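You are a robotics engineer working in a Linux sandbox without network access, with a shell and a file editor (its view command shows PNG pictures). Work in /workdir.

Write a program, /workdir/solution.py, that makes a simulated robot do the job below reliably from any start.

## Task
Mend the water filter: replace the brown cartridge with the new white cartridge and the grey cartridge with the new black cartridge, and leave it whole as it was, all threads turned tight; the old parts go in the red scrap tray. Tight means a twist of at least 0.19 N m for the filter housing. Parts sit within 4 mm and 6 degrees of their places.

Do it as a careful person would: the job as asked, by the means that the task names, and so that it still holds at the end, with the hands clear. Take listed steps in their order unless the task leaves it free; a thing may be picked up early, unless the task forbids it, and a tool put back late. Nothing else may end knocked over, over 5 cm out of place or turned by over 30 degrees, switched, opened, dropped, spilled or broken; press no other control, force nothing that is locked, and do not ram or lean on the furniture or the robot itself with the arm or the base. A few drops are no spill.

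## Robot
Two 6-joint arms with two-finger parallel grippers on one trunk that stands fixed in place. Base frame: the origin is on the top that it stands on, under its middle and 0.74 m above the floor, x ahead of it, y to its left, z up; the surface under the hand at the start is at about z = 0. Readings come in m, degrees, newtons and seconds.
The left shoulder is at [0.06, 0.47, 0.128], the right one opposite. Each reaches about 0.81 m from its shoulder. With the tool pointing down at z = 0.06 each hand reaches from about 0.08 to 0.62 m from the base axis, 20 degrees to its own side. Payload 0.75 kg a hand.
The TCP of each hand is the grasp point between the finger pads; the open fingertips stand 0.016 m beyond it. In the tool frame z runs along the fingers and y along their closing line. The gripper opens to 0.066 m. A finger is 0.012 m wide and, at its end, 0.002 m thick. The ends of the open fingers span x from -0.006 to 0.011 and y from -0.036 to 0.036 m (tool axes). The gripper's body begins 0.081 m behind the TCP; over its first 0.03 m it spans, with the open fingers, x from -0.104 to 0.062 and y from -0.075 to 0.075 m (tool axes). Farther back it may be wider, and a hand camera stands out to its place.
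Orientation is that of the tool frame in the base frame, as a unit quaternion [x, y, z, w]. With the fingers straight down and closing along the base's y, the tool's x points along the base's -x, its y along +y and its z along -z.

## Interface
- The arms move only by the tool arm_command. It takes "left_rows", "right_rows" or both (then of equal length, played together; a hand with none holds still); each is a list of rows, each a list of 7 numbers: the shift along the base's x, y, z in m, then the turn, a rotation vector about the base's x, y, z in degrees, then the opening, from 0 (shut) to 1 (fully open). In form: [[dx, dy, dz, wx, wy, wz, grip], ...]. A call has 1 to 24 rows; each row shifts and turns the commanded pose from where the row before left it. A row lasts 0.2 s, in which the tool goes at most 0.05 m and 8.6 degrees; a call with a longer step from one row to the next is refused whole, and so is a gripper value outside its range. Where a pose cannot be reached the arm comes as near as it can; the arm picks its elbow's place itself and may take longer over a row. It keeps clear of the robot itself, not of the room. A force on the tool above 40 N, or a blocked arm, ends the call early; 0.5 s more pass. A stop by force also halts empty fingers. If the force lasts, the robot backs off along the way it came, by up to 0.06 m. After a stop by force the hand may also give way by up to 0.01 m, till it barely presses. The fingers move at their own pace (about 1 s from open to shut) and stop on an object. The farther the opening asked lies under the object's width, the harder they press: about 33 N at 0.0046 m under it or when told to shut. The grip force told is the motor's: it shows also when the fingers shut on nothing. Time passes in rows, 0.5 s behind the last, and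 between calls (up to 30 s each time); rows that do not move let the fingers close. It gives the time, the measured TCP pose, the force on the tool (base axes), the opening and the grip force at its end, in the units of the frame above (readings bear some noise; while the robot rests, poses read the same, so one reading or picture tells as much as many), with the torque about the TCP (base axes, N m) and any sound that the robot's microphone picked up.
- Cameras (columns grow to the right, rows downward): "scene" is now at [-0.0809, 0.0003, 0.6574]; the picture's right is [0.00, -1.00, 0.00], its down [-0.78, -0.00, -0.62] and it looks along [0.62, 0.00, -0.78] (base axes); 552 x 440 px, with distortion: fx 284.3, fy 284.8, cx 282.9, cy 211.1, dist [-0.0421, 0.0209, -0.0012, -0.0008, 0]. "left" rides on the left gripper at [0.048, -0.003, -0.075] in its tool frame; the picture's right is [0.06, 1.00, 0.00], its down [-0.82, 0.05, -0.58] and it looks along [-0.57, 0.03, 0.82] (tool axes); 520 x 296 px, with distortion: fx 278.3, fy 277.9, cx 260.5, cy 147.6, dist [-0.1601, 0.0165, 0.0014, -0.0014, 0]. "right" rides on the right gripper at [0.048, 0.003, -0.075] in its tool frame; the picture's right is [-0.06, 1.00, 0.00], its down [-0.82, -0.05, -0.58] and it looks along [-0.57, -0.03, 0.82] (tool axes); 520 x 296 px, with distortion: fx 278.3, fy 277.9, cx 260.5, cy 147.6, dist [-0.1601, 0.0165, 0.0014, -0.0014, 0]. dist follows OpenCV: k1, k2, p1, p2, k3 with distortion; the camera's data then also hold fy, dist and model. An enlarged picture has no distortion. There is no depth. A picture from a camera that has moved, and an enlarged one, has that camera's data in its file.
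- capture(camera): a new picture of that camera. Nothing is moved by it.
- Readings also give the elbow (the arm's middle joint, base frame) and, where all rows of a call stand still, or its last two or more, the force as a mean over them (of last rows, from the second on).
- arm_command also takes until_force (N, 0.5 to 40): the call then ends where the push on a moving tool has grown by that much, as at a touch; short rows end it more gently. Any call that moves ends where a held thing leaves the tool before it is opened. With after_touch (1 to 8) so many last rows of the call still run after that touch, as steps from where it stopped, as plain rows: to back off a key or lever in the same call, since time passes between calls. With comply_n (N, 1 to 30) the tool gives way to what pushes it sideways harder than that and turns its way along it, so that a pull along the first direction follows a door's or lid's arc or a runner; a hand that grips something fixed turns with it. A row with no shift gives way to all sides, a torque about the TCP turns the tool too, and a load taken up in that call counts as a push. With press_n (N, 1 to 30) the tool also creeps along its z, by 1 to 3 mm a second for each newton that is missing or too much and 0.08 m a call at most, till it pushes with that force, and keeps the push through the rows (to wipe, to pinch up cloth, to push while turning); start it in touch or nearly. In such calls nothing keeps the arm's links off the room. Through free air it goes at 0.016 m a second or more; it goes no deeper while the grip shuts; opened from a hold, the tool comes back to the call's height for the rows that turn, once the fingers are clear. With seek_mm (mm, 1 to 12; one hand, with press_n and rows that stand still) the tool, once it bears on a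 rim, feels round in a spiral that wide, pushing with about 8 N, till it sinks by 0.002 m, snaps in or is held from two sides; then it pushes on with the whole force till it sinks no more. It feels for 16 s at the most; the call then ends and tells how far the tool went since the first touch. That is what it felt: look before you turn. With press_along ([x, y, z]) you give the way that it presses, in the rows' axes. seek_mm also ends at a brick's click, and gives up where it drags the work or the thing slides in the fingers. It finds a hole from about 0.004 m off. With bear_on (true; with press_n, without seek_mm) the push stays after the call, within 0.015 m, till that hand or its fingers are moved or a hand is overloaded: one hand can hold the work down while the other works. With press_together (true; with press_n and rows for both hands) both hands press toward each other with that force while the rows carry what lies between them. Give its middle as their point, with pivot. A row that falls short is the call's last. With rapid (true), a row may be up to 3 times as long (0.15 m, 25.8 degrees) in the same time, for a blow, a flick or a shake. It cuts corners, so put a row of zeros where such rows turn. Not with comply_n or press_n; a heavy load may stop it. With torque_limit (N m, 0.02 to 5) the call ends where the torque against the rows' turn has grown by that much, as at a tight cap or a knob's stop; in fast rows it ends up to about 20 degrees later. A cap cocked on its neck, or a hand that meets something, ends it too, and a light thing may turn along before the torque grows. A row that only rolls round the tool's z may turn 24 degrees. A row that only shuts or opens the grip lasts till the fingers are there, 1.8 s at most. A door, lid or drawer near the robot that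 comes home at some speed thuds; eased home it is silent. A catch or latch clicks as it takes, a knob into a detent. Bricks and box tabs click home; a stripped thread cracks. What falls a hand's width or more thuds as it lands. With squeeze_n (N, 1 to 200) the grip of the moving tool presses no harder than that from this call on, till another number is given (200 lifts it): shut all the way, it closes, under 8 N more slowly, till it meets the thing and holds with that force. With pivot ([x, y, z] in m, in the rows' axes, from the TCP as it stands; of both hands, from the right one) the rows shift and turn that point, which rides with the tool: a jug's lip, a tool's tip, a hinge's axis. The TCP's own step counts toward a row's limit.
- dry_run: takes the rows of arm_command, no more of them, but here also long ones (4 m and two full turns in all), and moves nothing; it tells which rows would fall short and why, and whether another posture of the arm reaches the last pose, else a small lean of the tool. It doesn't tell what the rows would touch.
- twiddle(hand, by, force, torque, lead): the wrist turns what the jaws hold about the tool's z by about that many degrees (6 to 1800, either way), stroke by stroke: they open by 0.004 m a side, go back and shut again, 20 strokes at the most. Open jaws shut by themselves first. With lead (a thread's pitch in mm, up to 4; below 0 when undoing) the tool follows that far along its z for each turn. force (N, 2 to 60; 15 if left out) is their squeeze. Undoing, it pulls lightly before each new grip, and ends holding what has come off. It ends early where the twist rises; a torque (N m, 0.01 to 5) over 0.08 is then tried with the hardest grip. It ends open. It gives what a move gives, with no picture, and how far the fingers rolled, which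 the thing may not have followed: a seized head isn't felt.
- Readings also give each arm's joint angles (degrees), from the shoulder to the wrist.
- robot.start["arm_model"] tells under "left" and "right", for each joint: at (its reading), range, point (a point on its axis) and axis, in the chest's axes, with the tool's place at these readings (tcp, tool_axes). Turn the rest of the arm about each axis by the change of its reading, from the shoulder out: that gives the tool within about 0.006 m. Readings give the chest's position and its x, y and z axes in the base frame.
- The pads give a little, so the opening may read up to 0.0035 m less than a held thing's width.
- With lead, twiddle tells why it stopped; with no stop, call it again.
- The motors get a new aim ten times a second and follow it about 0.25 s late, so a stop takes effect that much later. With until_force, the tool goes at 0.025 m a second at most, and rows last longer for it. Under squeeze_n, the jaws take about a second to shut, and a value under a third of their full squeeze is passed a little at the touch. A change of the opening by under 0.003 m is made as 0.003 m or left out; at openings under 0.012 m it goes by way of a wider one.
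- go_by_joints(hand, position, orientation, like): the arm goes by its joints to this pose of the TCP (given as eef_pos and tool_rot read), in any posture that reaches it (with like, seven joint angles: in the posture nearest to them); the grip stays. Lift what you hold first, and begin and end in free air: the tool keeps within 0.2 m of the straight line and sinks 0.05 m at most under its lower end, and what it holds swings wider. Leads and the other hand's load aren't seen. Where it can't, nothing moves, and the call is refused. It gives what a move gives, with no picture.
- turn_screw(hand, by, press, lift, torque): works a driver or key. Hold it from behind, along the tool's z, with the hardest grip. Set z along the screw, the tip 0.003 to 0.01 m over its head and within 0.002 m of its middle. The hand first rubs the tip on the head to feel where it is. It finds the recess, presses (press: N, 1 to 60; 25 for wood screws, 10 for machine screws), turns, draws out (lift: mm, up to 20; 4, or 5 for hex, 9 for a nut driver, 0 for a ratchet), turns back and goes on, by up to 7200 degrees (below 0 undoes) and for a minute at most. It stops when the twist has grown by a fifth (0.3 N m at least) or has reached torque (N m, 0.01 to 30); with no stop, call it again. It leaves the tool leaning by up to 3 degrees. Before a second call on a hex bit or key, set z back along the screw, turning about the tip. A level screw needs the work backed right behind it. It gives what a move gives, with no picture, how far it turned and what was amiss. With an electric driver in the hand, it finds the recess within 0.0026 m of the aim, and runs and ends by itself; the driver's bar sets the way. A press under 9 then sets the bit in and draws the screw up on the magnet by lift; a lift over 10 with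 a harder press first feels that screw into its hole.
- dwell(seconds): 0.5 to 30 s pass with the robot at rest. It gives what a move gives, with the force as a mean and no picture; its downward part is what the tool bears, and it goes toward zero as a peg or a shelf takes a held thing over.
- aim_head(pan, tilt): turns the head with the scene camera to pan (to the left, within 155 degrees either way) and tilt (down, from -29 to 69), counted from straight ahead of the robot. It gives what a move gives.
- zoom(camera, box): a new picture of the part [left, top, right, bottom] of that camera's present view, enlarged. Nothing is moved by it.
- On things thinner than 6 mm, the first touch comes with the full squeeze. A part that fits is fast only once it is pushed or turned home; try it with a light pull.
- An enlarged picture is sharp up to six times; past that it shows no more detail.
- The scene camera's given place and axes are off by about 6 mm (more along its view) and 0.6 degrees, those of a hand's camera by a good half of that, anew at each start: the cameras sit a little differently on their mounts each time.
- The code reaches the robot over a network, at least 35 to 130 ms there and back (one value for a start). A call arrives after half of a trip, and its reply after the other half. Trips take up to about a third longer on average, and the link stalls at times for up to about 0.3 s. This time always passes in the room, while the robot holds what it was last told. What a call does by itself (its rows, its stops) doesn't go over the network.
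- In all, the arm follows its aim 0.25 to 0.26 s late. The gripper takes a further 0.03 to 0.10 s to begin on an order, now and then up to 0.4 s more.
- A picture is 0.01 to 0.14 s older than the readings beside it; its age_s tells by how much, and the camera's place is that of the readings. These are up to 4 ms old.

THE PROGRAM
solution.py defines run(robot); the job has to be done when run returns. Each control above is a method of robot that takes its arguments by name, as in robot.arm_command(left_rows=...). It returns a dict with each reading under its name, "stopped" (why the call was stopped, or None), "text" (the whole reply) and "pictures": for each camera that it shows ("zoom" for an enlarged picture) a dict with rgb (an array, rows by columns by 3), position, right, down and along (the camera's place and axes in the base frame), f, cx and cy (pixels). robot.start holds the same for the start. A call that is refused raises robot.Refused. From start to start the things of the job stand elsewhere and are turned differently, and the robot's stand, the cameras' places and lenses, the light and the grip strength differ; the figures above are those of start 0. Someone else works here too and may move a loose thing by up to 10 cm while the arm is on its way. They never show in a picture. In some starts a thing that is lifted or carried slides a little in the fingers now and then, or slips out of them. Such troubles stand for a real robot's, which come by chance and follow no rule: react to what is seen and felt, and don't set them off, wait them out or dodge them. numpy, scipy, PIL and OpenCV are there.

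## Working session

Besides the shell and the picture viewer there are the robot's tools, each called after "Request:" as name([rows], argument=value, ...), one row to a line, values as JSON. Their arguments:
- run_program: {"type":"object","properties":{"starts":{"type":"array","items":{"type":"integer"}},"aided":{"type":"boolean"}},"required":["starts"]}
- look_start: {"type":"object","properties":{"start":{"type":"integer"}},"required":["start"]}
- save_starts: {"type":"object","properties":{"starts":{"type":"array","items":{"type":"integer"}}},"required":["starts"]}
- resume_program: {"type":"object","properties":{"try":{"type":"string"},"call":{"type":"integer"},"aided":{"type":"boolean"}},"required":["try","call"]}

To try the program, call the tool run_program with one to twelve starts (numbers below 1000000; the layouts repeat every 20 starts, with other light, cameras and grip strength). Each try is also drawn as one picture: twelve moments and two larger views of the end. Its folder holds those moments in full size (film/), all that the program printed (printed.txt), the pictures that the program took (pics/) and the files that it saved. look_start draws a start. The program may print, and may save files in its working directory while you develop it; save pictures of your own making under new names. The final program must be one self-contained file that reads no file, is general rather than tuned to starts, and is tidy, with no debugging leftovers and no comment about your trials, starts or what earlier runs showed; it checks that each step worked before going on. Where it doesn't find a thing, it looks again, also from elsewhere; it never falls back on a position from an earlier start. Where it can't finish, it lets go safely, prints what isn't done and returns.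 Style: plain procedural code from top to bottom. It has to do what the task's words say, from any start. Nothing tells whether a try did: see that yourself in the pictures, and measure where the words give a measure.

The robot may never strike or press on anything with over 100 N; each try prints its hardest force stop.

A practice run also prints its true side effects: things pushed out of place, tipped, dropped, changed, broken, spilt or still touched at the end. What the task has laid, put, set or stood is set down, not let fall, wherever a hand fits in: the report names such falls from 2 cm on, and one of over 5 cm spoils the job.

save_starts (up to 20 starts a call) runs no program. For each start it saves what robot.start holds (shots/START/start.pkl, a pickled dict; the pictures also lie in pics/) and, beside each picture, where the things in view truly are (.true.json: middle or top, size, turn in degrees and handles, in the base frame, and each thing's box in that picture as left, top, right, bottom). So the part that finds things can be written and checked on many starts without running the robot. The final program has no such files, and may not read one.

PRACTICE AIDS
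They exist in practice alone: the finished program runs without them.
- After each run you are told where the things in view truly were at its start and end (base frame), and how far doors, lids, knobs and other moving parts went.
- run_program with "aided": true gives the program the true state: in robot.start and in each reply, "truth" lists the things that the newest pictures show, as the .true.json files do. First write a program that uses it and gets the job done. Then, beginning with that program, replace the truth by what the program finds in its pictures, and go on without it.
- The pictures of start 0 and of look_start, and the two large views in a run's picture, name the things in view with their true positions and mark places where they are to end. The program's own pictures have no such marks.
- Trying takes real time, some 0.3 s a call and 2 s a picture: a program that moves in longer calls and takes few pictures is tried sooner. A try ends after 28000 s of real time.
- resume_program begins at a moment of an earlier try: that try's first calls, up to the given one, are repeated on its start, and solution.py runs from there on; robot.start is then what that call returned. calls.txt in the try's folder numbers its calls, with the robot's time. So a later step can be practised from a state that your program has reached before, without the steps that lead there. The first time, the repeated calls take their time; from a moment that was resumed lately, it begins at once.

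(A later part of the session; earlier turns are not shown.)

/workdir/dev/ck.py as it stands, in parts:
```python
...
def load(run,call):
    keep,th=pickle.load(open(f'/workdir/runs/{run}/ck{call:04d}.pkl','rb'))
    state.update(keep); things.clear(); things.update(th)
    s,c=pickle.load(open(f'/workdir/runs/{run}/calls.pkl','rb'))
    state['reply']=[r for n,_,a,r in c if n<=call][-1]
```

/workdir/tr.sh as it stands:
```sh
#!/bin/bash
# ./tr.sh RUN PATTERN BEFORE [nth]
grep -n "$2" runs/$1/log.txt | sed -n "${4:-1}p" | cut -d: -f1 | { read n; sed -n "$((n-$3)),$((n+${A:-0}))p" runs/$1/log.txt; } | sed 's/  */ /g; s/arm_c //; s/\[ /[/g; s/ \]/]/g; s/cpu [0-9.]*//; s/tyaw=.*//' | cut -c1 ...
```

Request:
run_program(starts=[46,48,50,51,53,54,55,56,57,59,60,78], aided=true)

```text
start 46: the program ran to its end; ended at 1323 s after 976 calls; force stops 0; side effects: none; picture: runs/034_start46/film.png
truly, at the start (base frame, m): white cartridge middle [0.195, 0.315, 0.06], turned 78.0 degrees; black cartridge middle [0.075, 0.184, 0.06], turned 107.0 degrees; filter housing middle [0.33, 0.11, 0.115], turned -90.0 degrees; filter housing middle [0.33, -0.03, 0.115], turned -90.0 degrees; white filter cover middle [0.33, 0.04, 0.176], turned -90.0 degrees; brown cartridge middle [0.33, 0.11, 0.096], turned -90.0 degrees; grey cartridge middle [0.33, -0.03, 0.096], turned -90.0 degrees; red scrap tray top [0.27, -0.27, 0.004], turned -90.0 degrees; leaflet middle [0.542, 0.298, 0.133], turned -95.0 degrees; red scrap tray middle [0.27, -0.27, 0.02], turned -90.0 degrees
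truly, at the end (base frame, m): white cartridge middle [0.329, 0.11, 0.096], turned 58.0 degrees; black cartridge middle [0.329, -0.029, 0.096], turned 123.0 degrees; filter housing middle [0.33, 0.11, 0.115], turned -44.0 degrees; filter housing middle [0.33, -0.03, 0.115], turned -44.0 degrees; white filter cover middle [0.33, 0.04, 0.176], turned -90.0 degrees; brown cartridge middle [0.272, -0.314, 0.064], turned -106.0 degrees; grey cartridge middle [0.273, -0.226, 0.064], turned -79.0 degrees; red scrap tray top [0.27, -0.27, 0.004], turned -90.0 degrees; red scrap tray middle [0.27, -0.27, 0.02], turned -90.0 degrees; leaflet middle [0.542, 0.298, 0.133], turned -95.0 degrees
Trouble: stopped in row 4 (right hand): the held thing left the tool; the commanded pose is now the measured one
The filter is mended.
calls 976 clock 1319.2 cpu 191

start 48: the program ran to its end; ended at 1443 s after 1020 calls; force stops 0; side effects: none; picture: runs/034_start48/film.png
truly, at the start (base frame, m): white cartridge middle [0.271, 0.007, 0.06], turned 177.0 degrees; black cartridge middle [0.339, 0.21, 0.06], turned 14.0 degrees; filter housing middle [0.38, 0.06, 0.115], turned -90.0 degrees; filter housing middle [0.38, -0.08, 0.115], turned -90.0 degrees; white filter cover middle [0.38, -0.01, 0.176], turned -90.0 degrees; brown cartridge middle [0.38, 0.06, 0.096], turned -90.0 degrees; grey cartridge middle [0.38, -0.08, 0.096], turned -90.0 degrees; red scrap tray top [0.32, -0.32, 0.004], turned -90.0 degrees; red scrap tray middle [0.32, -0.32, 0.02], turned -90.0 degrees
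truly, at the end (base frame, m): white cartridge middle [0.379, 0.06, 0.096], turned 177.0 degrees; black cartridge middle [0.379, -0.08, 0.096], turned -58.0 degrees; filter housing middle [0.38, 0.06, 0.115], turned -90.0 degrees; filter housing middle [0.38, -0.08, 0.115], turned -8.0 degrees; white filter cover middle [0.38, -0.01, 0.176], turned -90.0 degrees; brown cartridge middle [0.323, -0.365, 0.064], turned 180.0 degrees; grey cartridge middle [0.323, -0.275, 0.064], turned -151.0 degrees; red scrap tray top [0.32, -0.32, 0.004], turned -90.0 degrees; red scrap tray middle [0.32, -0.32, 0.02], turned -90.0 degrees
Trouble: stopped in row 3 (right hand): the held thing left the tool; the commanded pose is now the measured one
The filter is mended.
calls 1020 clock 1439.0 cpu 216

start 50: the program ran to its end; ended at 1263 s after 937 calls; force stops 0; side effects: none; picture: runs/034_start50/film.png
truly, at the start (base frame, m): white cartridge middle [0.089, 0.288, 0.06], turned 92.0 degrees; black cartridge middle [0.346, 0.395, 0.06], turned -114.0 degrees; filter housing middle [0.33, 0.16, 0.115], turned -90.0 degrees; filter housing middle [0.33, 0.02, 0.115], turned -90.0 degrees; white filter cover middle [0.33, 0.09, 0.176], turned -90.0 degrees; brown cartridge middle [0.33, 0.16, 0.096], turned -90.0 degrees; grey cartridge middle [0.33, 0.02, 0.096], turned -90.0 degrees; red scrap tray top [0.27, -0.22, 0.004], turned -90.0 degrees; red scrap tray middle [0.27, -0.22, 0.02], turned -90.0 degrees; leaflet middle [0.613, 0.448, 0.133], turned -87.0 degrees
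truly, at the end (base frame, m): white cartridge middle [0.33, 0.159, 0.096], turned 114.0 degrees; black cartridge middle [0.329, 0.02, 0.096], turned -160.0 degrees; filter housing middle [0.33, 0.16, 0.115], turned -75.0 degrees; filter housing middle [0.33, 0.02, 0.115], turned -13.0 degrees; white filter cover middle [0.329, 0.09, 0.176], turned -90.0 degrees; brown cartridge middle [0.272, -0.176, 0.064], turned -75.0 degrees; grey cartridge middle [0.273, -0.264, 0.064], turned -62.0 degrees; red scrap tray top [0.27, -0.22, 0.004], turned -90.0 degrees; leaflet middle [0.613, 0.448, 0.133], turned -87.0 degrees; red scrap tray middle [0.27, -0.22, 0.02], turned -90.0 degrees
The filter is mended.
calls 937 clock 1259.0 cpu 197

start 51: the program ran to its end; ended at 1307 s after 940 calls; force stops 0; side effects: none; picture: runs/034_start51/film.png
truly, at the start (base frame, m): white cartridge middle [0.278, 0.286, 0.06], turned -167.0 degrees; black cartridge middle [0.181, 0.05, 0.06], turned 163.0 degrees; filter housing middle [0.33, 0.11, 0.115], turned -90.0 degrees; filter housing middle [0.33, -0.03, 0.115], turned -90.0 degrees; white filter cover middle [0.33, 0.04, 0.176], turned -90.0 degrees; brown cartridge middle [0.33, 0.11, 0.096], turned -90.0 degrees; grey cartridge middle [0.33, -0.03, 0.096], turned -90.0 degrees; red scrap tray top [0.27, -0.27, 0.004], turned -90.0 degrees; red scrap tray middle [0.27, -0.27, 0.02], turned -90.0 degrees
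truly, at the end (base frame, m): white cartridge middle [0.329, 0.11, 0.096], turned 166.0 degrees; black cartridge middle [0.33, -0.031, 0.096], turned 155.0 degrees; filter housing middle [0.33, 0.11, 0.115], turned -89.0 degrees; filter housing middle [0.33, -0.03, 0.115], turned -40.0 degrees; white filter cover middle [0.33, 0.04, 0.176], turned -90.0 degrees; brown cartridge middle [0.274, -0.315, 0.064], turned -104.0 degrees; grey cartridge middle [0.275, -0.222, 0.064], turned -75.0 degrees; red scrap tray top [0.27, -0.27, 0.004], turned -90.0 degrees; red scrap tray middle [0.27, -0.27, 0.02], turned -90.0 degrees; leaflet middle [0.601, 0.417, 0.133], turned -105.0 degrees
The filter is mended.
calls 940 clock 1302.8 cpu 194

start 53: the program ran to its end; ended at 1320 s after 957 calls; force stops 0; side effects: none; picture: runs/034_start53/film.png
truly, at the start (base frame, m): white cartridge middle [0.405, 0.195, 0.06], turned -79.0 degrees; black cartridge middle [0.48, 0.046, 0.06], turned 14.0 degrees; filter housing middle [0.33, -0.04, 0.115], turned -90.0 degrees; filter housing middle [0.33, -0.18, 0.115], turned -90.0 degrees; white filter cover middle [0.33, -0.11, 0.176], turned -90.0 degrees; brown cartridge middle [0.33, -0.04, 0.096], turned -90.0 degrees; grey cartridge middle [0.33, -0.18, 0.096], turned -90.0 degrees; red scrap tray top [0.27, -0.42, 0.004], turned -90.0 degrees; red scrap tray middle [0.27, -0.42, 0.02], turned -90.0 degrees
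truly, at the end (base frame, m): white cartridge middle [0.329, -0.039, 0.096], turned -98.0 degrees; black cartridge middle [0.331, -0.179, 0.096], turned -12.0 degrees; filter housing middle [0.33, -0.04, 0.115], turned -8.0 degrees; filter housing middle [0.33, -0.18, 0.115], turned -51.0 degrees; white filter cover middle [0.33, -0.11, 0.176], turned 89.0 degrees; brown cartridge middle [0.272, -0.464, 0.064], turned -148.0 degrees; grey cartridge middle [0.271, -0.376, 0.064], turned -150.0 degrees; red scrap tray top [0.27, -0.42, 0.004], turned -90.0 degrees; red scrap tray middle [0.27, -0.42, 0.02], turned -90.0 degrees
Trouble: the cover is not where it was
The filter is mended.
calls 957 clock 1316.5 cpu 224

start 54: the program ran to its end; ended at 1251 s after 903 calls; force stops 0; side effects: none; picture: runs/034_start54/film.png
truly, at the start (base frame, m): white cartridge middle [0.118, 0.106, 0.06], turned 173.0 degrees; black cartridge middle [0.232, 0.189, 0.06], turned -108.0 degrees; filter housing middle [0.33, 0.06, 0.115], turned -90.0 degrees; filter housing middle [0.33, -0.08, 0.115], turned -90.0 degrees; white filter cover middle [0.33, -0.01, 0.176], turned -90.0 degrees; brown cartridge middle [0.33, 0.06, 0.096], turned -90.0 degrees; grey cartridge middle [0.33, -0.08, 0.096], turned -90.0 degrees; red scrap tray top [0.27, -0.32, 0.004], turned -90.0 degrees; red scrap tray middle [0.27, -0.32, 0.02], turned -90.0 degrees
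truly, at the end (base frame, m): white cartridge middle [0.33, 0.06, 0.096], turned -172.0 degrees; black cartridge middle [0.33, -0.079, 0.096], turned -156.0 degrees; filter housing middle [0.33, 0.06, 0.115], turned -94.0 degrees; filter housing middle [0.33, -0.08, 0.115], turned -44.0 degrees; white filter cover middle [0.33, -0.01, 0.176], turned -90.0 degrees; brown cartridge middle [0.274, -0.367, 0.064], turned -134.0 degrees; grey cartridge middle [0.272, -0.275, 0.064], turned -149.0 degrees; red scrap tray top [0.27, -0.32, 0.004], turned -90.0 degrees; red scrap tray middle [0.27, -0.32, 0.02], turned -90.0 degrees; leaflet middle [0.553, 0.388, 0.133], turned -93.0 degrees
The filter is mended.
calls 903 clock 1247.8 cpu 215

start 55: the program ran to its end; ended at 1340 s after 940 calls; force stops 0; side effects: none; picture: runs/034_start55/film.png
truly, at the start (base frame, m): white cartridge middle [0.178, 0.096, 0.06], turned -138.0 degrees; black cartridge middle [0.287, 0.343, 0.06], turned -1.0 degrees; filter housing middle [0.38, 0.06, 0.115], turned -90.0 degrees; filter housing middle [0.38, -0.08, 0.115], turned -90.0 degrees; white filter cover middle [0.38, -0.01, 0.176], turned -90.0 degrees; brown cartridge middle [0.38, 0.06, 0.096], turned -90.0 degrees; grey cartridge middle [0.38, -0.08, 0.096], turned -90.0 degrees; red scrap tray top [0.32, -0.32, 0.004], turned -90.0 degrees; red scrap tray middle [0.32, -0.32, 0.02], turned -90.0 degrees
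truly, at the end (base frame, m): white cartridge middle [0.379, 0.06, 0.096], turned -131.0 degrees; black cartridge middle [0.381, -0.081, 0.096], turned -63.0 degrees; filter housing middle [0.38, 0.06, 0.115], turned -159.0 degrees; filter housing middle [0.38, -0.08, 0.115], turned -91.0 degrees; white filter cover middle [0.38, -0.01, 0.176], turned -90.0 degrees; brown cartridge middle [0.325, -0.366, 0.064], turned -180.0 degrees; grey cartridge middle [0.324, -0.273, 0.064], turned -150.0 degrees; red scrap tray top [0.32, -0.32, 0.004], turned -90.0 degrees; red scrap tray middle [0.32, -0.32, 0.02], turned -90.0 degrees
The filter is mended.
calls 940 clock 1336.0 cpu 216

start 56: the program ran to its end; ended at 1260 s after 902 calls; force stops 0; side effects: none; picture: runs/034_start56/film.png
truly, at the start (base frame, m): white cartridge middle [0.317, 0.326, 0.06], turned -136.0 degrees; black cartridge middle [0.431, 0.203, 0.06], turned -24.0 degrees; filter housing middle [0.33, 0.11, 0.115], turned -90.0 degrees; filter housing middle [0.33, -0.03, 0.115], turned -90.0 degrees; white filter cover middle [0.33, 0.04, 0.176], turned -90.0 degrees; brown cartridge middle [0.33, 0.11, 0.096], turned -90.0 degrees; grey cartridge middle [0.33, -0.03, 0.096], turned -90.0 degrees; red scrap tray top [0.27, -0.27, 0.004], turned -90.0 degrees; red scrap tray middle [0.27, -0.27, 0.02], turned -90.0 degrees
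truly, at the end (base frame, m): white cartridge middle [0.329, 0.11, 0.096], turned -166.0 degrees; black cartridge middle [0.329, -0.03, 0.096], turned -73.0 degrees; filter housing middle [0.33, 0.11, 0.115], turned -79.0 degrees; filter housing middle [0.33, -0.03, 0.115], turned -90.0 degrees; white filter cover middle [0.33, 0.04, 0.176], turned -90.0 degrees; brown cartridge middle [0.272, -0.315, 0.064], turned -105.0 degrees; grey cartridge middle [0.272, -0.224, 0.064], turned -76.0 degrees; red scrap tray top [0.27, -0.27, 0.004], turned -90.0 degrees; red scrap tray middle [0.27, -0.27, 0.02], turned -90.0 degrees
The filter is mended.
calls 902 clock 1256.7 cpu 193

start 57: the program ran to its end; ended at 1072 s after 796 calls; force stops 0; side effects: none; picture: runs/034_start57/film.png
truly, at the start (base frame, m): white cartridge middle [0.128, 0.043, 0.06], turned 37.0 degrees; black cartridge middle [0.423, 0.144, 0.06], turned 30.0 degrees; filter housing middle [0.38, -0.04, 0.115], turned -90.0 degrees; filter housing middle [0.38, -0.18, 0.115], turned -90.0 degrees; white filter cover middle [0.38, -0.11, 0.176], turned -90.0 degrees; brown cartridge middle [0.38, -0.04, 0.096], turned -90.0 degrees; grey cartridge middle [0.38, -0.18, 0.096], turned -90.0 degrees; red scrap tray top [0.32, -0.42, 0.004], turned -90.0 degrees; red scrap tray middle [0.32, -0.42, 0.02], turned -90.0 degrees
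truly, at the end (base frame, m): 
Trouble: stopped in row 7 (right hand): the held thing left the tool; the commanded pose is now the measured one
Trouble: stopped in row 6 (right hand): the held thing left the tool; the commanded pose is now the measured one
Trouble: the left hand falls short
While freeing the hands: the left hand falls short
While freeing the hands: the left hand falls short
While freeing the hands: the left hand falls short
Not done: screwing the left housing on, screwing the right housing on, putting the cover on, checking on the brown cartridge, checking on the grey cartridge
calls 796 clock 1072.2 cpu 202

start 59: the program ran to its end; ended at 1291 s after 921 calls; force stops 0; side effects: none; picture: runs/034_start59/film.png
truly, at the start (base frame, m): white cartridge middle [0.142, 0.119, 0.06], turned -34.0 degrees; black cartridge middle [0.314, 0.225, 0.06], turned 103.0 degrees; filter housing middle [0.33, 0.06, 0.115], turned -90.0 degrees; filter housing middle [0.33, -0.08, 0.115], turned -90.0 degrees; white filter cover middle [0.33, -0.01, 0.176], turned -90.0 degrees; brown cartridge middle [0.33, 0.06, 0.096], turned -90.0 degrees; grey cartridge middle [0.33, -0.08, 0.096], turned -90.0 degrees; red scrap tray top [0.27, -0.32, 0.004], turned -90.0 degrees; red scrap tray middle [0.27, -0.32, 0.02], turned -90.0 degrees; leaflet middle [0.568, 0.214, 0.133], turned -77.0 degrees
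truly, at the end (base frame, m): white cartridge middle [0.33, 0.061, 0.096], turned -22.0 degrees; black cartridge middle [0.33, -0.079, 0.096], turned 104.0 degrees; filter housing middle [0.33, 0.06, 0.115], turned -82.0 degrees; filter housing middle [0.33, -0.08, 0.115], turned -75.0 degrees; white filter cover middle [0.33, -0.01, 0.176], turned -89.0 degrees; brown cartridge middle [0.274, -0.364, 0.064], turned -149.0 degrees; grey cartridge middle [0.273, -0.275, 0.064], turned -148.0 degrees; red scrap tray top [0.27, -0.32, 0.004], turned -90.0 degrees; red scrap tray middle [0.27, -0.32, 0.02], turned -90.0 degrees
The filter is mended.
calls 921 clock 1287.4 cpu 198

start 60: the program ran to its end; ended at 1357 s after 952 calls; force stops 0; side effects: none; picture: runs/034_start60/film.png
truly, at the start (base frame, m): white cartridge middle [0.144, 0.128, 0.06], turned 6.0 degrees; black cartridge middle [0.356, 0.31, 0.06], turned 30.0 degrees; filter housing middle [0.33, 0.16, 0.115], turned -90.0 degrees; filter housing middle [0.33, 0.02, 0.115], turned -90.0 degrees; white filter cover middle [0.33, 0.09, 0.176], turned -90.0 degrees; brown cartridge middle [0.33, 0.16, 0.096], turned -90.0 degrees; grey cartridge middle [0.33, 0.02, 0.096], turned -90.0 degrees; red scrap tray top [0.27, -0.22, 0.004], turned -90.0 degrees; red scrap tray middle [0.27, -0.22, 0.02], turned -90.0 degrees; leaflet middle [0.569, 0.396, 0.133], turned -100.0 degrees
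truly, at the end (base frame, m): white cartridge middle [0.329, 0.16, 0.096], turned 15.0 degrees; black cartridge middle [0.33, 0.02, 0.096], turned -2.0 degrees; filter housing middle [0.33, 0.16, 0.115], turned -53.0 degrees; filter housing middle [0.33, 0.02, 0.115], turned -61.0 degrees; white filter cover middle [0.33, 0.09, 0.176], turned -90.0 degrees; brown cartridge middle [0.269, -0.171, 0.064], turned -77.0 degrees; grey cartridge middle [0.274, -0.262, 0.064], turned -59.0 degrees; red scrap tray top [0.27, -0.22, 0.004], turned -90.0 degrees; leaflet middle [0.569, 0.396, 0.133], turned -100.0 degrees; red scrap tray middle [0.27, -0.22, 0.02], turned -90.0 degrees
The filter is mended.
calls 952 clock 1353.2 cpu 190

start 78: the program ran to its end; ended at 1446 s after 1055 calls; force stops 0; side effects: none; picture: runs/034_start78/film.png
truly, at the start (base frame, m): white cartridge middle [0.168, 0.107, 0.06], turned 0.0 degrees; black cartridge middle [0.222, -0.009, 0.06], turned 119.0 degrees; filter housing middle [0.38, 0.01, 0.115], turned -90.0 degrees; filter housing middle [0.38, -0.13, 0.115], turned -90.0 degrees; white filter cover middle [0.38, -0.06, 0.176], turned -90.0 degrees; brown cartridge middle [0.38, 0.01, 0.096], turned -90.0 degrees; grey cartridge middle [0.38, -0.13, 0.096], turned -90.0 degrees; red scrap tray top [0.32, -0.37, 0.004], turned -90.0 degrees; red scrap tray middle [0.32, -0.37, 0.02], turned -90.0 degrees
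truly, at the end (base frame, m): white cartridge middle [0.38, 0.01, 0.096], turned 4.0 degrees; black cartridge middle [0.379, -0.13, 0.096], turned -169.0 degrees; filter housing middle [0.38, 0.01, 0.115], turned 11.0 degrees; filter housing middle [0.38, -0.13, 0.115], turned 3.0 degrees; white filter cover middle [0.38, -0.06, 0.176], turned -90.0 degrees; brown cartridge middle [0.322, -0.415, 0.064], turned -150.0 degrees; grey cartridge middle [0.321, -0.325, 0.064], turned -149.0 degrees; red scrap tray top [0.32, -0.37, 0.004], turned -90.0 degrees; red scrap tray middle [0.32, -0.37, 0.02], turned -90.0 degrees
Trouble: the right housing is not where it was
The filter is mended.
calls 1055 clock 1442.6 cpu 270
```

```bash
cd /workdir && cp -r src snap/src034 && A=10 W=210 ./tr.sh 034_start57 "TROUBLE the left hand falls short" 22 | sed 's/ T \[[^]]*\]//'
```

```text
 FIT288 right housing table ['scene'] -> seen m/v/w 33/40/51 sur 0 c=[0.2188 -0.5997 0.067] tilt=0.0 
 < survey  []
 > locate left housing (call 773)
 FIT289 left housing socket ['sceneZ'] -> gone m/v/w 36/177/177 sur 0 c=[0.3529 -0.026 0.117] tilt=21.0 
 FIT290 left housing socket ['sceneZ'] -> gone m/v/w 19/150/157 sur 0 c=[0.3501 -0.0329 0.117] tilt=21.0 
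 FIT291 left housing socket ['sceneZ'] -> gone m/v/w 21/160/163 sur 0 c=[0.3501 -0.0477 0.117] tilt=21.0 
 FIT292 left housing socket ['sceneZ'] -> gone m/v/w 31/181/181 sur 0 c=[0.3776 -0.0402 0.124] tilt=0.0 
 > search left housing (call 779)
 FIT293 left housing table ['sceneZ'] -> hidden m/v/w 0/6/155 sur 0 c=[0.269 -0.705 0.067] tilt=0.0 
 FIT294 left housing table ['sceneZ'] -> gone m/v/w 41/126/195 sur 0 c=[0.173 -0.507 0.067] tilt=0.0 
 FIT295 left housing table ['sceneZ'] -> seen m/v/w 185/202/204 sur 0 c=[0.1752 0.1426 0.0342] tilt=95.4 
 < search  True c=[0.1752 0.1426 0.0342] tilt=95.4
 < locate  c=[0.1752 0.1426 0.0342] tilt=95.4
 > plan left housing seat (call 782)
 < plan  [{'hand': 'left', 'picking': 4.1, 'placing': 3.35}, None] c=[0.1752 0.1426 0.0342] tilt=95.4
 > go_home right (call 782)
 < go_home  
 > pick left left housing (call 782)
 > approach left left housing (call 782)
 #783 l t=1045.6 n=1 d [0. 0. 0.] [0. 0. 0.] p [0.2894 0.501 0.3395] F [-1.1, -0.7, -0.4] o 0.0661 
 > travel left (call 783)
 #784 l t=1056.1 n=22 d [-180.6 -191.7 -19.2] [-55.5 18.6 134.8] p [0.1457 0.3547 0.3266] F [1.2, -2.5, 7.5] o 0.0661 ['left hand out of reach, approached as far as the arm can: row 18 (row 
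 ! travel TROUBLE the left hand falls short
 ! approach TROUBLE the left hand falls short
 ! pick TROUBLE the left hand falls short
! bring TROUBLE the left hand falls short
> recover (call 784)
 #785 dwell r t=1058.1 n=1 d [0. 0. 0.] [0. 0. 0.] p [0.2844 -0.5116 0.3451] F [-1.3, 1.1, -0.9] o 0.0661 {'seconds': 1.5} 
 #786 l t=1058.9 n=1 d [0. 0. 0.] [0. 0. 0.] p [0.1466 0.355 0.3265] F [2.2, -1.6, 5.5] o 0.0661 
 #787 l t=1060.1 n=6 d [-29.6 19.4 35.7] [0.9 2.6 -0.4] p [0.1423 0.3599 0.3382] F [1.5, -2.5, -5.3] o 0.0661 ['left hand out of reach, approached as far as the arm can: row 3 (row 3: jo
 #788 dwell r t=1062.2 n=1 d [0. 0. 0.] [0. 0. 0.] p [0.2845 -0.5116 0.345] F [-1.0, 0.7, -0.1] o 0.0661 {'seconds': 1.5} 
 #789 l t=1063.0 n=1 d [0. 0. 0.] [0. 0. 0.] p [0.1413 0.3596 0.3389] F [0.8, -1.8, -4.2] o 0.0661 
 #790 l t=1063.9 n=6 d [-31.2 22.8 35.3] [1.3 1.9 -0.2] p [0.1336 0.363 0.3451] F [1.0, -2.7, -5.0] o 0.0661 ["left hand out of reach, approached as far as the arm can: row 2 (row 2: the
```

```bash
cd /workdir && grep -n "FIT.* cover table" runs/034_start53/log.txt | sed 's/  */ /g; s/cpu.*//' | tail -7 | cut -c1-170
```

```text
1739: FIT297 cover table ['scene'] -> seen m/v/w 108/110/110 sur 0 c=[ 0.0997 -0.1515 0.036 ] tilt=0.0 yaw=-29.4 ERR=[-2.3 2.5 0. ] ttilt=0 tyaw=-119.0 
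1759: FIT302 cover table ['right'] -> seen m/v/w 122/122/193 sur 2 c=[ 0.0984 -0.152 0.036 ] tilt=0.0 yaw=-29.5 ERR=[-3.6 2. 0. ] ttilt=0 tyaw=-119.0 
1761: FIT303 cover table ['right'] -> gone m/v/w 38/130/189 sur 1 c=[ 0.0984 -0.152 0.036 ] tilt=0.0 yaw=-29.5 ERR=[-41.6 -66. 0. ] ttilt=0 tyaw=-119.0 
1762: FIT304 cover table ['scene'] -> gone m/v/w 32/85/110 sur 0 c=[ 0.0984 -0.152 0.036 ] tilt=0.0 yaw=-29.5 ERR=[-46.6 -74. 0. ] ttilt=0 tyaw=-119.0 
1791: FIT311 cover table ['sceneZ'] -> seen m/v/w 190/213/213 sur 0 c=[ 0.1418 -0.0757 0.036 ] tilt=0.0 yaw=150.1 ERR=[-3.2 2.3 0. ] ttilt=0 tyaw=-119.0 
1804: FIT312 cover table ['right'] -> seen m/v/w 130/130/199 sur 1 c=[ 0.142 -0.0762 0.036 ] tilt=0.0 yaw=150.3 ERR=[-3. 1.8 0. ] ttilt=0 tyaw=-119.0 
1809: FIT313 cover table ['right'] -> seen m/v/w 130/130/193 sur 0 c=[ 0.142 -0.076 0.036] tilt=0.0 yaw=150.2 ERR=[-3. 2. 0.] ttilt=0 tyaw=-119.0 
```

View /workdir/runs/034_start57/film.png

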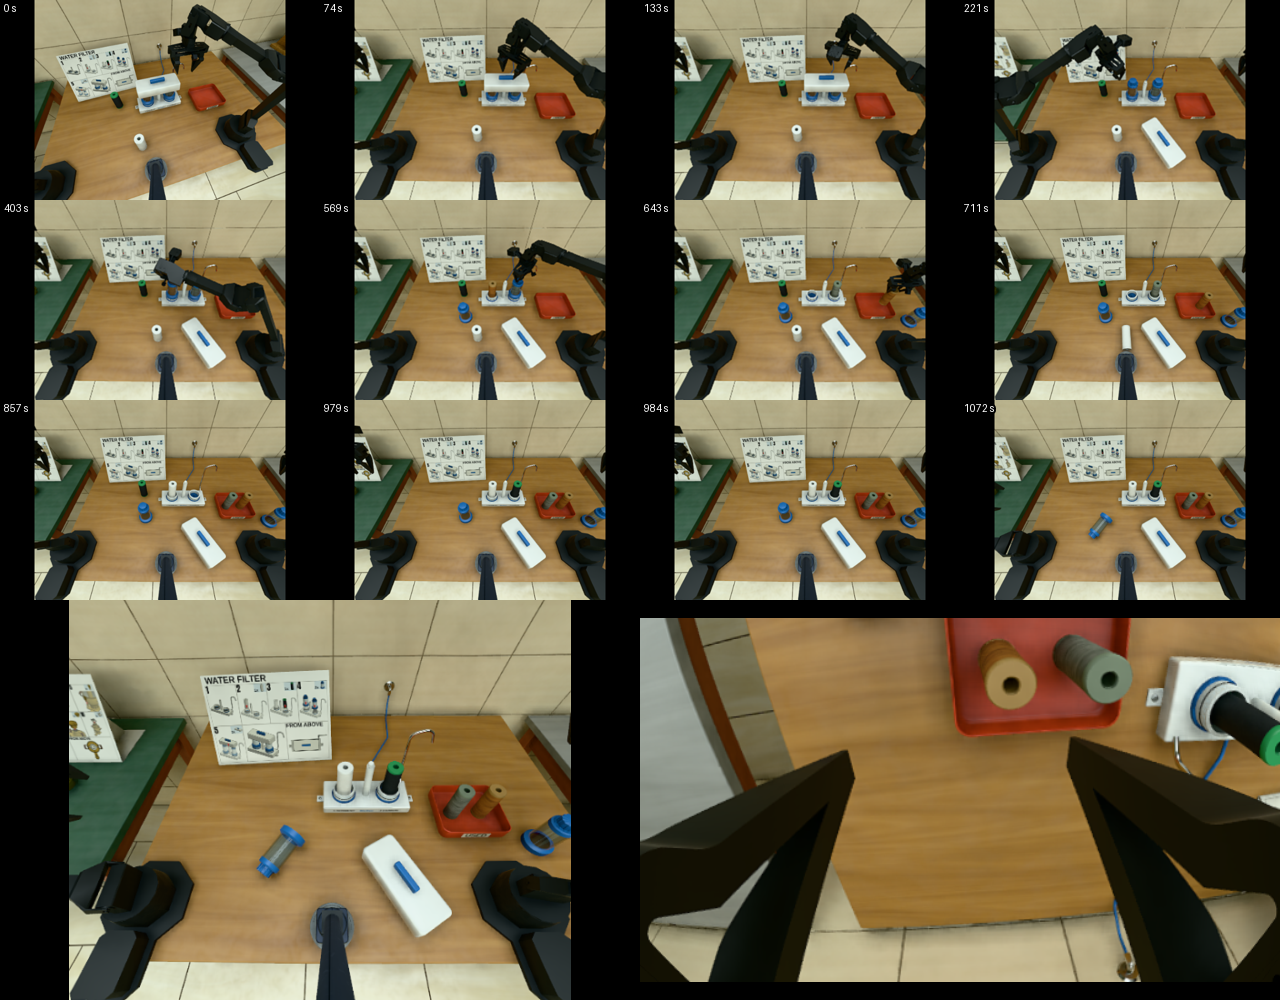

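```bash
cd /workdir && grep -E "^ *#(784|787|790|793) " runs/034_start57/log.txt | sed 's/.* o 0.06[0-9]*//' | cut -c1-330; python3 - <<'E'
import pickle, numpy as np
start, calls = pickle.load(open('/workdir/runs/034_start57/calls.pkl','rb'))
print(start['arm_model']['left']['range'])
for n,c,k,r in calls:
    if n in (783,784,787,790,793): print(n, r['left_joint angles'], r['left_eef_pos'], r['left_elbow'])
E
grep -h "out of reach" runs/03[1-4]_*/log.txt | sed 's/.*out of reach//; s/[0-9]\+/N/g' | cut -c1-200 | sort | uniq -c | sort -rn | head; grep -c "out of reach" runs/034_*/log.txt | tr '\n' ' '
```

```text
   ['left hand out of reach, approached as far as the arm can: row 18 (row 18: joint 6 at its end (1 is at the shoulder); short by 0.008 m and 3.0 degrees)']
   ['left hand out of reach, approached as far as the arm can: row 3 (row 3: joint 6 at its end (1 is at the shoulder); short by 0.009 m and 2.0 degrees)']
   ["left hand out of reach, approached as far as the arm can: row 2 (row 2: the arm can't take that pose from this posture; short by 0.011 m and 1.0 degrees)"]
   
[[-175.0, 175.0], [-104.0, 70.0], [0.0, 0.0], [2.0, 178.0], [-175.0, 175.0], [-105.0, 126.0], [-175.0, 175.0]]
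783 [-7.8, -19.9, 0.0, 88.6, 0.2, 111.9, -9.5] [0.2894, 0.501, 0.3395] [0.014, 0.4639, 0.43]
784 [64.8, -62.3, 0.0, 120.1, -8.2, 83.1, 173.3] [0.1457, 0.3547, 0.3266] [-0.041, 0.6851, 0.32]
787 [65.7, -62.8, 0.0, 118.0, -8.5, 84.7, 174.4] [0.1423, 0.3599, 0.3382] [-0.0391, 0.6881, 0.318]
790 [64.3, -63.0, 0.0, 116.3, -5.7, 86.5, 173.6] [0.1336, 0.363, 0.3451] [-0.0439, 0.6871, 0.3171]
793 [56.7, -64.6, 0.0, 105.8, -0.2, 95.9, 167.4] [0.109, 0.3969, 0.39] [-0.075, 0.6749, 0.31]
      3 , approached as far as the arm can: row N (row N: joint N at its end (N is at the shoulder); short by N.N m and N.N degrees)']
      2 , approached as far as the arm can: row N (row N: the arm can't take that pose from this posture; short by N.N m and N.N degrees)"]
runs/034_start46/log.txt:0 runs/034_start48/log.txt:0 runs/034_start50/log.txt:0 runs/034_start51/log.txt:0 runs/034_start53/log.txt:0 runs/034_start54/log.txt:0 runs/034_start55/log.txt:0 runs/034_start56/log.txt:0 runs/034_start57/log.txt:4 runs/034_start59/log.txt:0 runs/034_start60/log.txt:0 runs/034_start78/log.txt:0 
```

```bash
cd /workdir && for s in 46 48 57; do grep -n "held thing left" runs/034_start$s/log.txt | grep "#" | cut -d: -f1 | while read n; do echo "== $s"; sed -n "$((n-5)),$((n))p" runs/034_start$s/log.txt | sed 's/  */ /g; s/arm_c //; s/ T \[[^]]*\]//; s/cpu.*//' | cut -c1-140; done; done
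```

```text
== 46
 > comes_up right grey cartridge 36 (call 489)
 #490 r t=675.5 n=1 d [-0.1 -0.1 6.8] [-0. -0. 0.] p [ 0.3313 -0.0354 0.1471] F [-3.8, -9.7, -5.6] o 0.0448 
 #491 r t=676.3 n=1 d [-0.1 -0.1 6.8] [-0. -0. 0.] p [ 0.331 -0.0353 0.1516] F [-3.7, -8.0, -5.9] o 0.0448 
 #492 r t=677.1 n=1 d [-0.1 -0.1 6.8] [-0. -0. 0.] p [ 0.3313 -0.0351 0.1586] F [-3.8, -6.6, -4.6] o 0.0448 
 < comes_up 
 #493 r t=679.0 n=4 d [ 2.6 0.6 36.6] [ 2.4 -0.6 0.1] p [ 0.3332 -0.0313 0.1814] F [-4.8, -7.1, -3.5] o 0.0 stopped in row 4 (right hand): t
== 48
 > comes_up right right housing 25 (call 796)
 #797 r t=1132.6 n=1 d [ 0. -0.1 6.4] [-0. 0. -0.] p [ 0.5436 -0.357 0.14 ] F [-5.2, -0.7, -3.9] o 0.0388 
 #798 r t=1133.4 n=1 d [ 0. -0.1 6.4] [-0. 0. -0.] p [ 0.5442 -0.3569 0.1439] F [-2.9, -0.3, -5.8] o 0.0388 
 #799 r t=1134.2 n=1 d [ 0. -0.1 6.4] [-0. 0. -0.] p [ 0.5449 -0.3568 0.1488] F [-2.2, -0.6, -6.4] o 0.0388 
 < comes_up 
 #800 r t=1136.2 n=3 d [ 0.6 1.2 21.5] [ 0.1 -1.1 -0.1] p [ 0.5481 -0.3578 0.1704] F [4.3, 1.5, 1.7] o 0.0 stopped in row 3 (right hand): th
== 57
 < inspect 
 < pick 
 > put right white cartridge seat (call 475)
 > carry right white cartridge seat (call 475)
 > travel right 0.003 (call 475)
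 #476 r t=697.7 n=8 d [197.7 -87.1 35.6] [ 0.5 2. -38.2] p [ 0.2974 -0.0293 0.1963] F [-0.1, 1.5, 1.5] o 0.0 stopped in row 7 (right hand): 
== 57
 < inspect 
 < pick 
 > put right left housing seat (call 765)
 > carry right left housing seat (call 765)
 > travel right 0.003 (call 765)
 #766 r t=1017.4 n=7 d [ 64.8 -122.4 160.5] [ 3.6 -1.3 -31.7] p [0.2995 0.0395 0.2818] F [0.2, 2.4, 1.3] o 0.0 stopped in row 6 (right hand)
```

```bash
cd /workdir && n=$(grep -n "recover (call 476)" runs/034_start57/log.txt | cut -d: -f1); tail -n +$n runs/034_start57/log.txt | grep -E "FIT.*white cartridge|< plan|STEP|< lower|> (pick|put|seat|set_down)" | head -24 | sed 's/  */ /g; s/cpu [0-9.]*//; s/tyaw.*//' | cut -c1-175
```

```text
 FIT172 white cartridge socket ['sceneZ'] -> gone m/v/w 11/83/83 sur 0 c=[ 0.3604 -0.0447 0.1001] tilt=18.0 ERR=[237.4 -41.7 78.1] ttilt=90 
 FIT173 white cartridge socket ['sceneZ'] -> gone m/v/w 10/83/83 sur 0 c=[ 0.3622 -0.0306 0.1001] tilt=18.0 ERR=[239.2 -27.6 78.1] ttilt=90 
 FIT174 white cartridge socket ['sceneZ'] -> gone m/v/w 8/90/90 sur 0 c=[ 0.3604 -0.0351 0.1001] tilt=18.0 ERR=[237.4 -32.1 78.1] ttilt=90 
 FIT175 white cartridge socket ['sceneZ'] -> gone m/v/w 0/98/98 sur 0 c=[ 0.3783 -0.0398 0.096 ] tilt=0.0 ERR=[255.3 -36.8 74. ] ttilt=90 
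 FIT176 white cartridge table ['sceneZ'] -> gone m/v/w 58/162/162 sur 0 c=[ 0.131 -0.003 0.06 ] tilt=0.0 ERR=[ 8. 0. 38.] ttilt=90 
 FIT177 white cartridge table ['sceneZ'] -> gone m/v/w 17/88/88 sur 0 c=[0.341 0.003 0.06 ] tilt=0.0 ERR=[218. 6. 38.] ttilt=90 
 FIT178 white cartridge table ['sceneZ'] -> gone m/v/w 41/163/163 sur 0 c=[ 0.077 -0.003 0.06 ] tilt=0.0 ERR=[-46. 0. 38.] ttilt=90 
 FIT179 white cartridge table ['sceneZ'] -> hidden m/v/w 2/9/46 sur 0 c=[0.071 0.687 0.06 ] tilt=0.0 ERR=[-52. 690. 38.] ttilt=90 
 FIT180 white cartridge table ['sceneZ'] -> gone m/v/w 35/79/79 sur 0 c=[0.575 0.021 0.06 ] tilt=0.0 ERR=[452. 24. 38.] ttilt=90 
 FIT181 white cartridge table ['sceneZ'] -> seen m/v/w 107/148/148 sur 0 c=[ 0.1242 -0.0038 0.022 ] tilt=90.0 ERR=[ 1.2 -0.8 0. ] ttilt=90 
 < plan  [{'hand': 'left', 'picking': 7.26, 'placing': 3.82}, None] c=[ 0.1242 -0.0038 0.022 ] tilt=90.0 ERR=[ 1.2 -0.8 0. ] ttilt=90 
 > pick left white cartridge (call 495)
 FIT182 white cartridge table ['left'] -> seen m/v/w 59/66/129 sur 0 c=[ 0.1235 -0.0039 0.022 ] tilt=90.0 ERR=[ 0.5 -0.9 0. ] ttilt=90 
 FIT183 white cartridge table ['left'] -> seen m/v/w 46/70/118 sur 0 c=[ 0.1241 -0.0036 0.022 ] tilt=90.0 ERR=[ 1.1 -0.6 0. ] ttilt=90 
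 FIT184 white cartridge left ['left', 'sceneZ'] -> seen m/v/w 151/173/216 sur 0 c=[ 0.1209 -0.0022 0.0756] tilt=95.7 ERR=[-2.1 -1.2 2.6] ttilt=90 
 > put left white cartridge seat (call 519)
 > seat left white cartridge (call 525)
 FIT185 white cartridge left ['left', 'sceneZ'] -> seen m/v/w 89/118/174 sur 0 c=[ 0.3793 -0.0417 0.1352] tilt=5.1 ERR=[-1.7 0.3 0.2] ttilt=175 
 FIT186 white cartridge left ['left', 'sceneZ'] -> seen m/v/w 92/118/171 sur 0 c=[ 0.3789 -0.0401 0.1364] tilt=0.4 ERR=[-1.1 -0.1 -0.6] ttilt=179 
 FIT187 white cartridge left ['left', 'sceneZ'] -> seen m/v/w 86/114/167 sur 0 c=[ 0.3779 -0.0383 0.1308] tilt=0.1 ERR=[-1.1 0.7 -0.2] ttilt=179 
 < lower  -0.0006600333731981711
 FIT188 white cartridge left ['left', 'sceneZ'] -> seen m/v/w 70/92/135 sur 0 c=[ 0.3782 -0.0412 0.0955] tilt=0.8 ERR=[-0.8 -0.2 -0.5] ttilt=180 
 FIT196 white cartridge socket ['sceneZ'] -> seen m/v/w 76/89/89 sur 0 c=[ 0.3776 -0.0397 0.0955] tilt=0.5 
STEP [6] bring ('grey cartridge', 'tray') (call 564)
```

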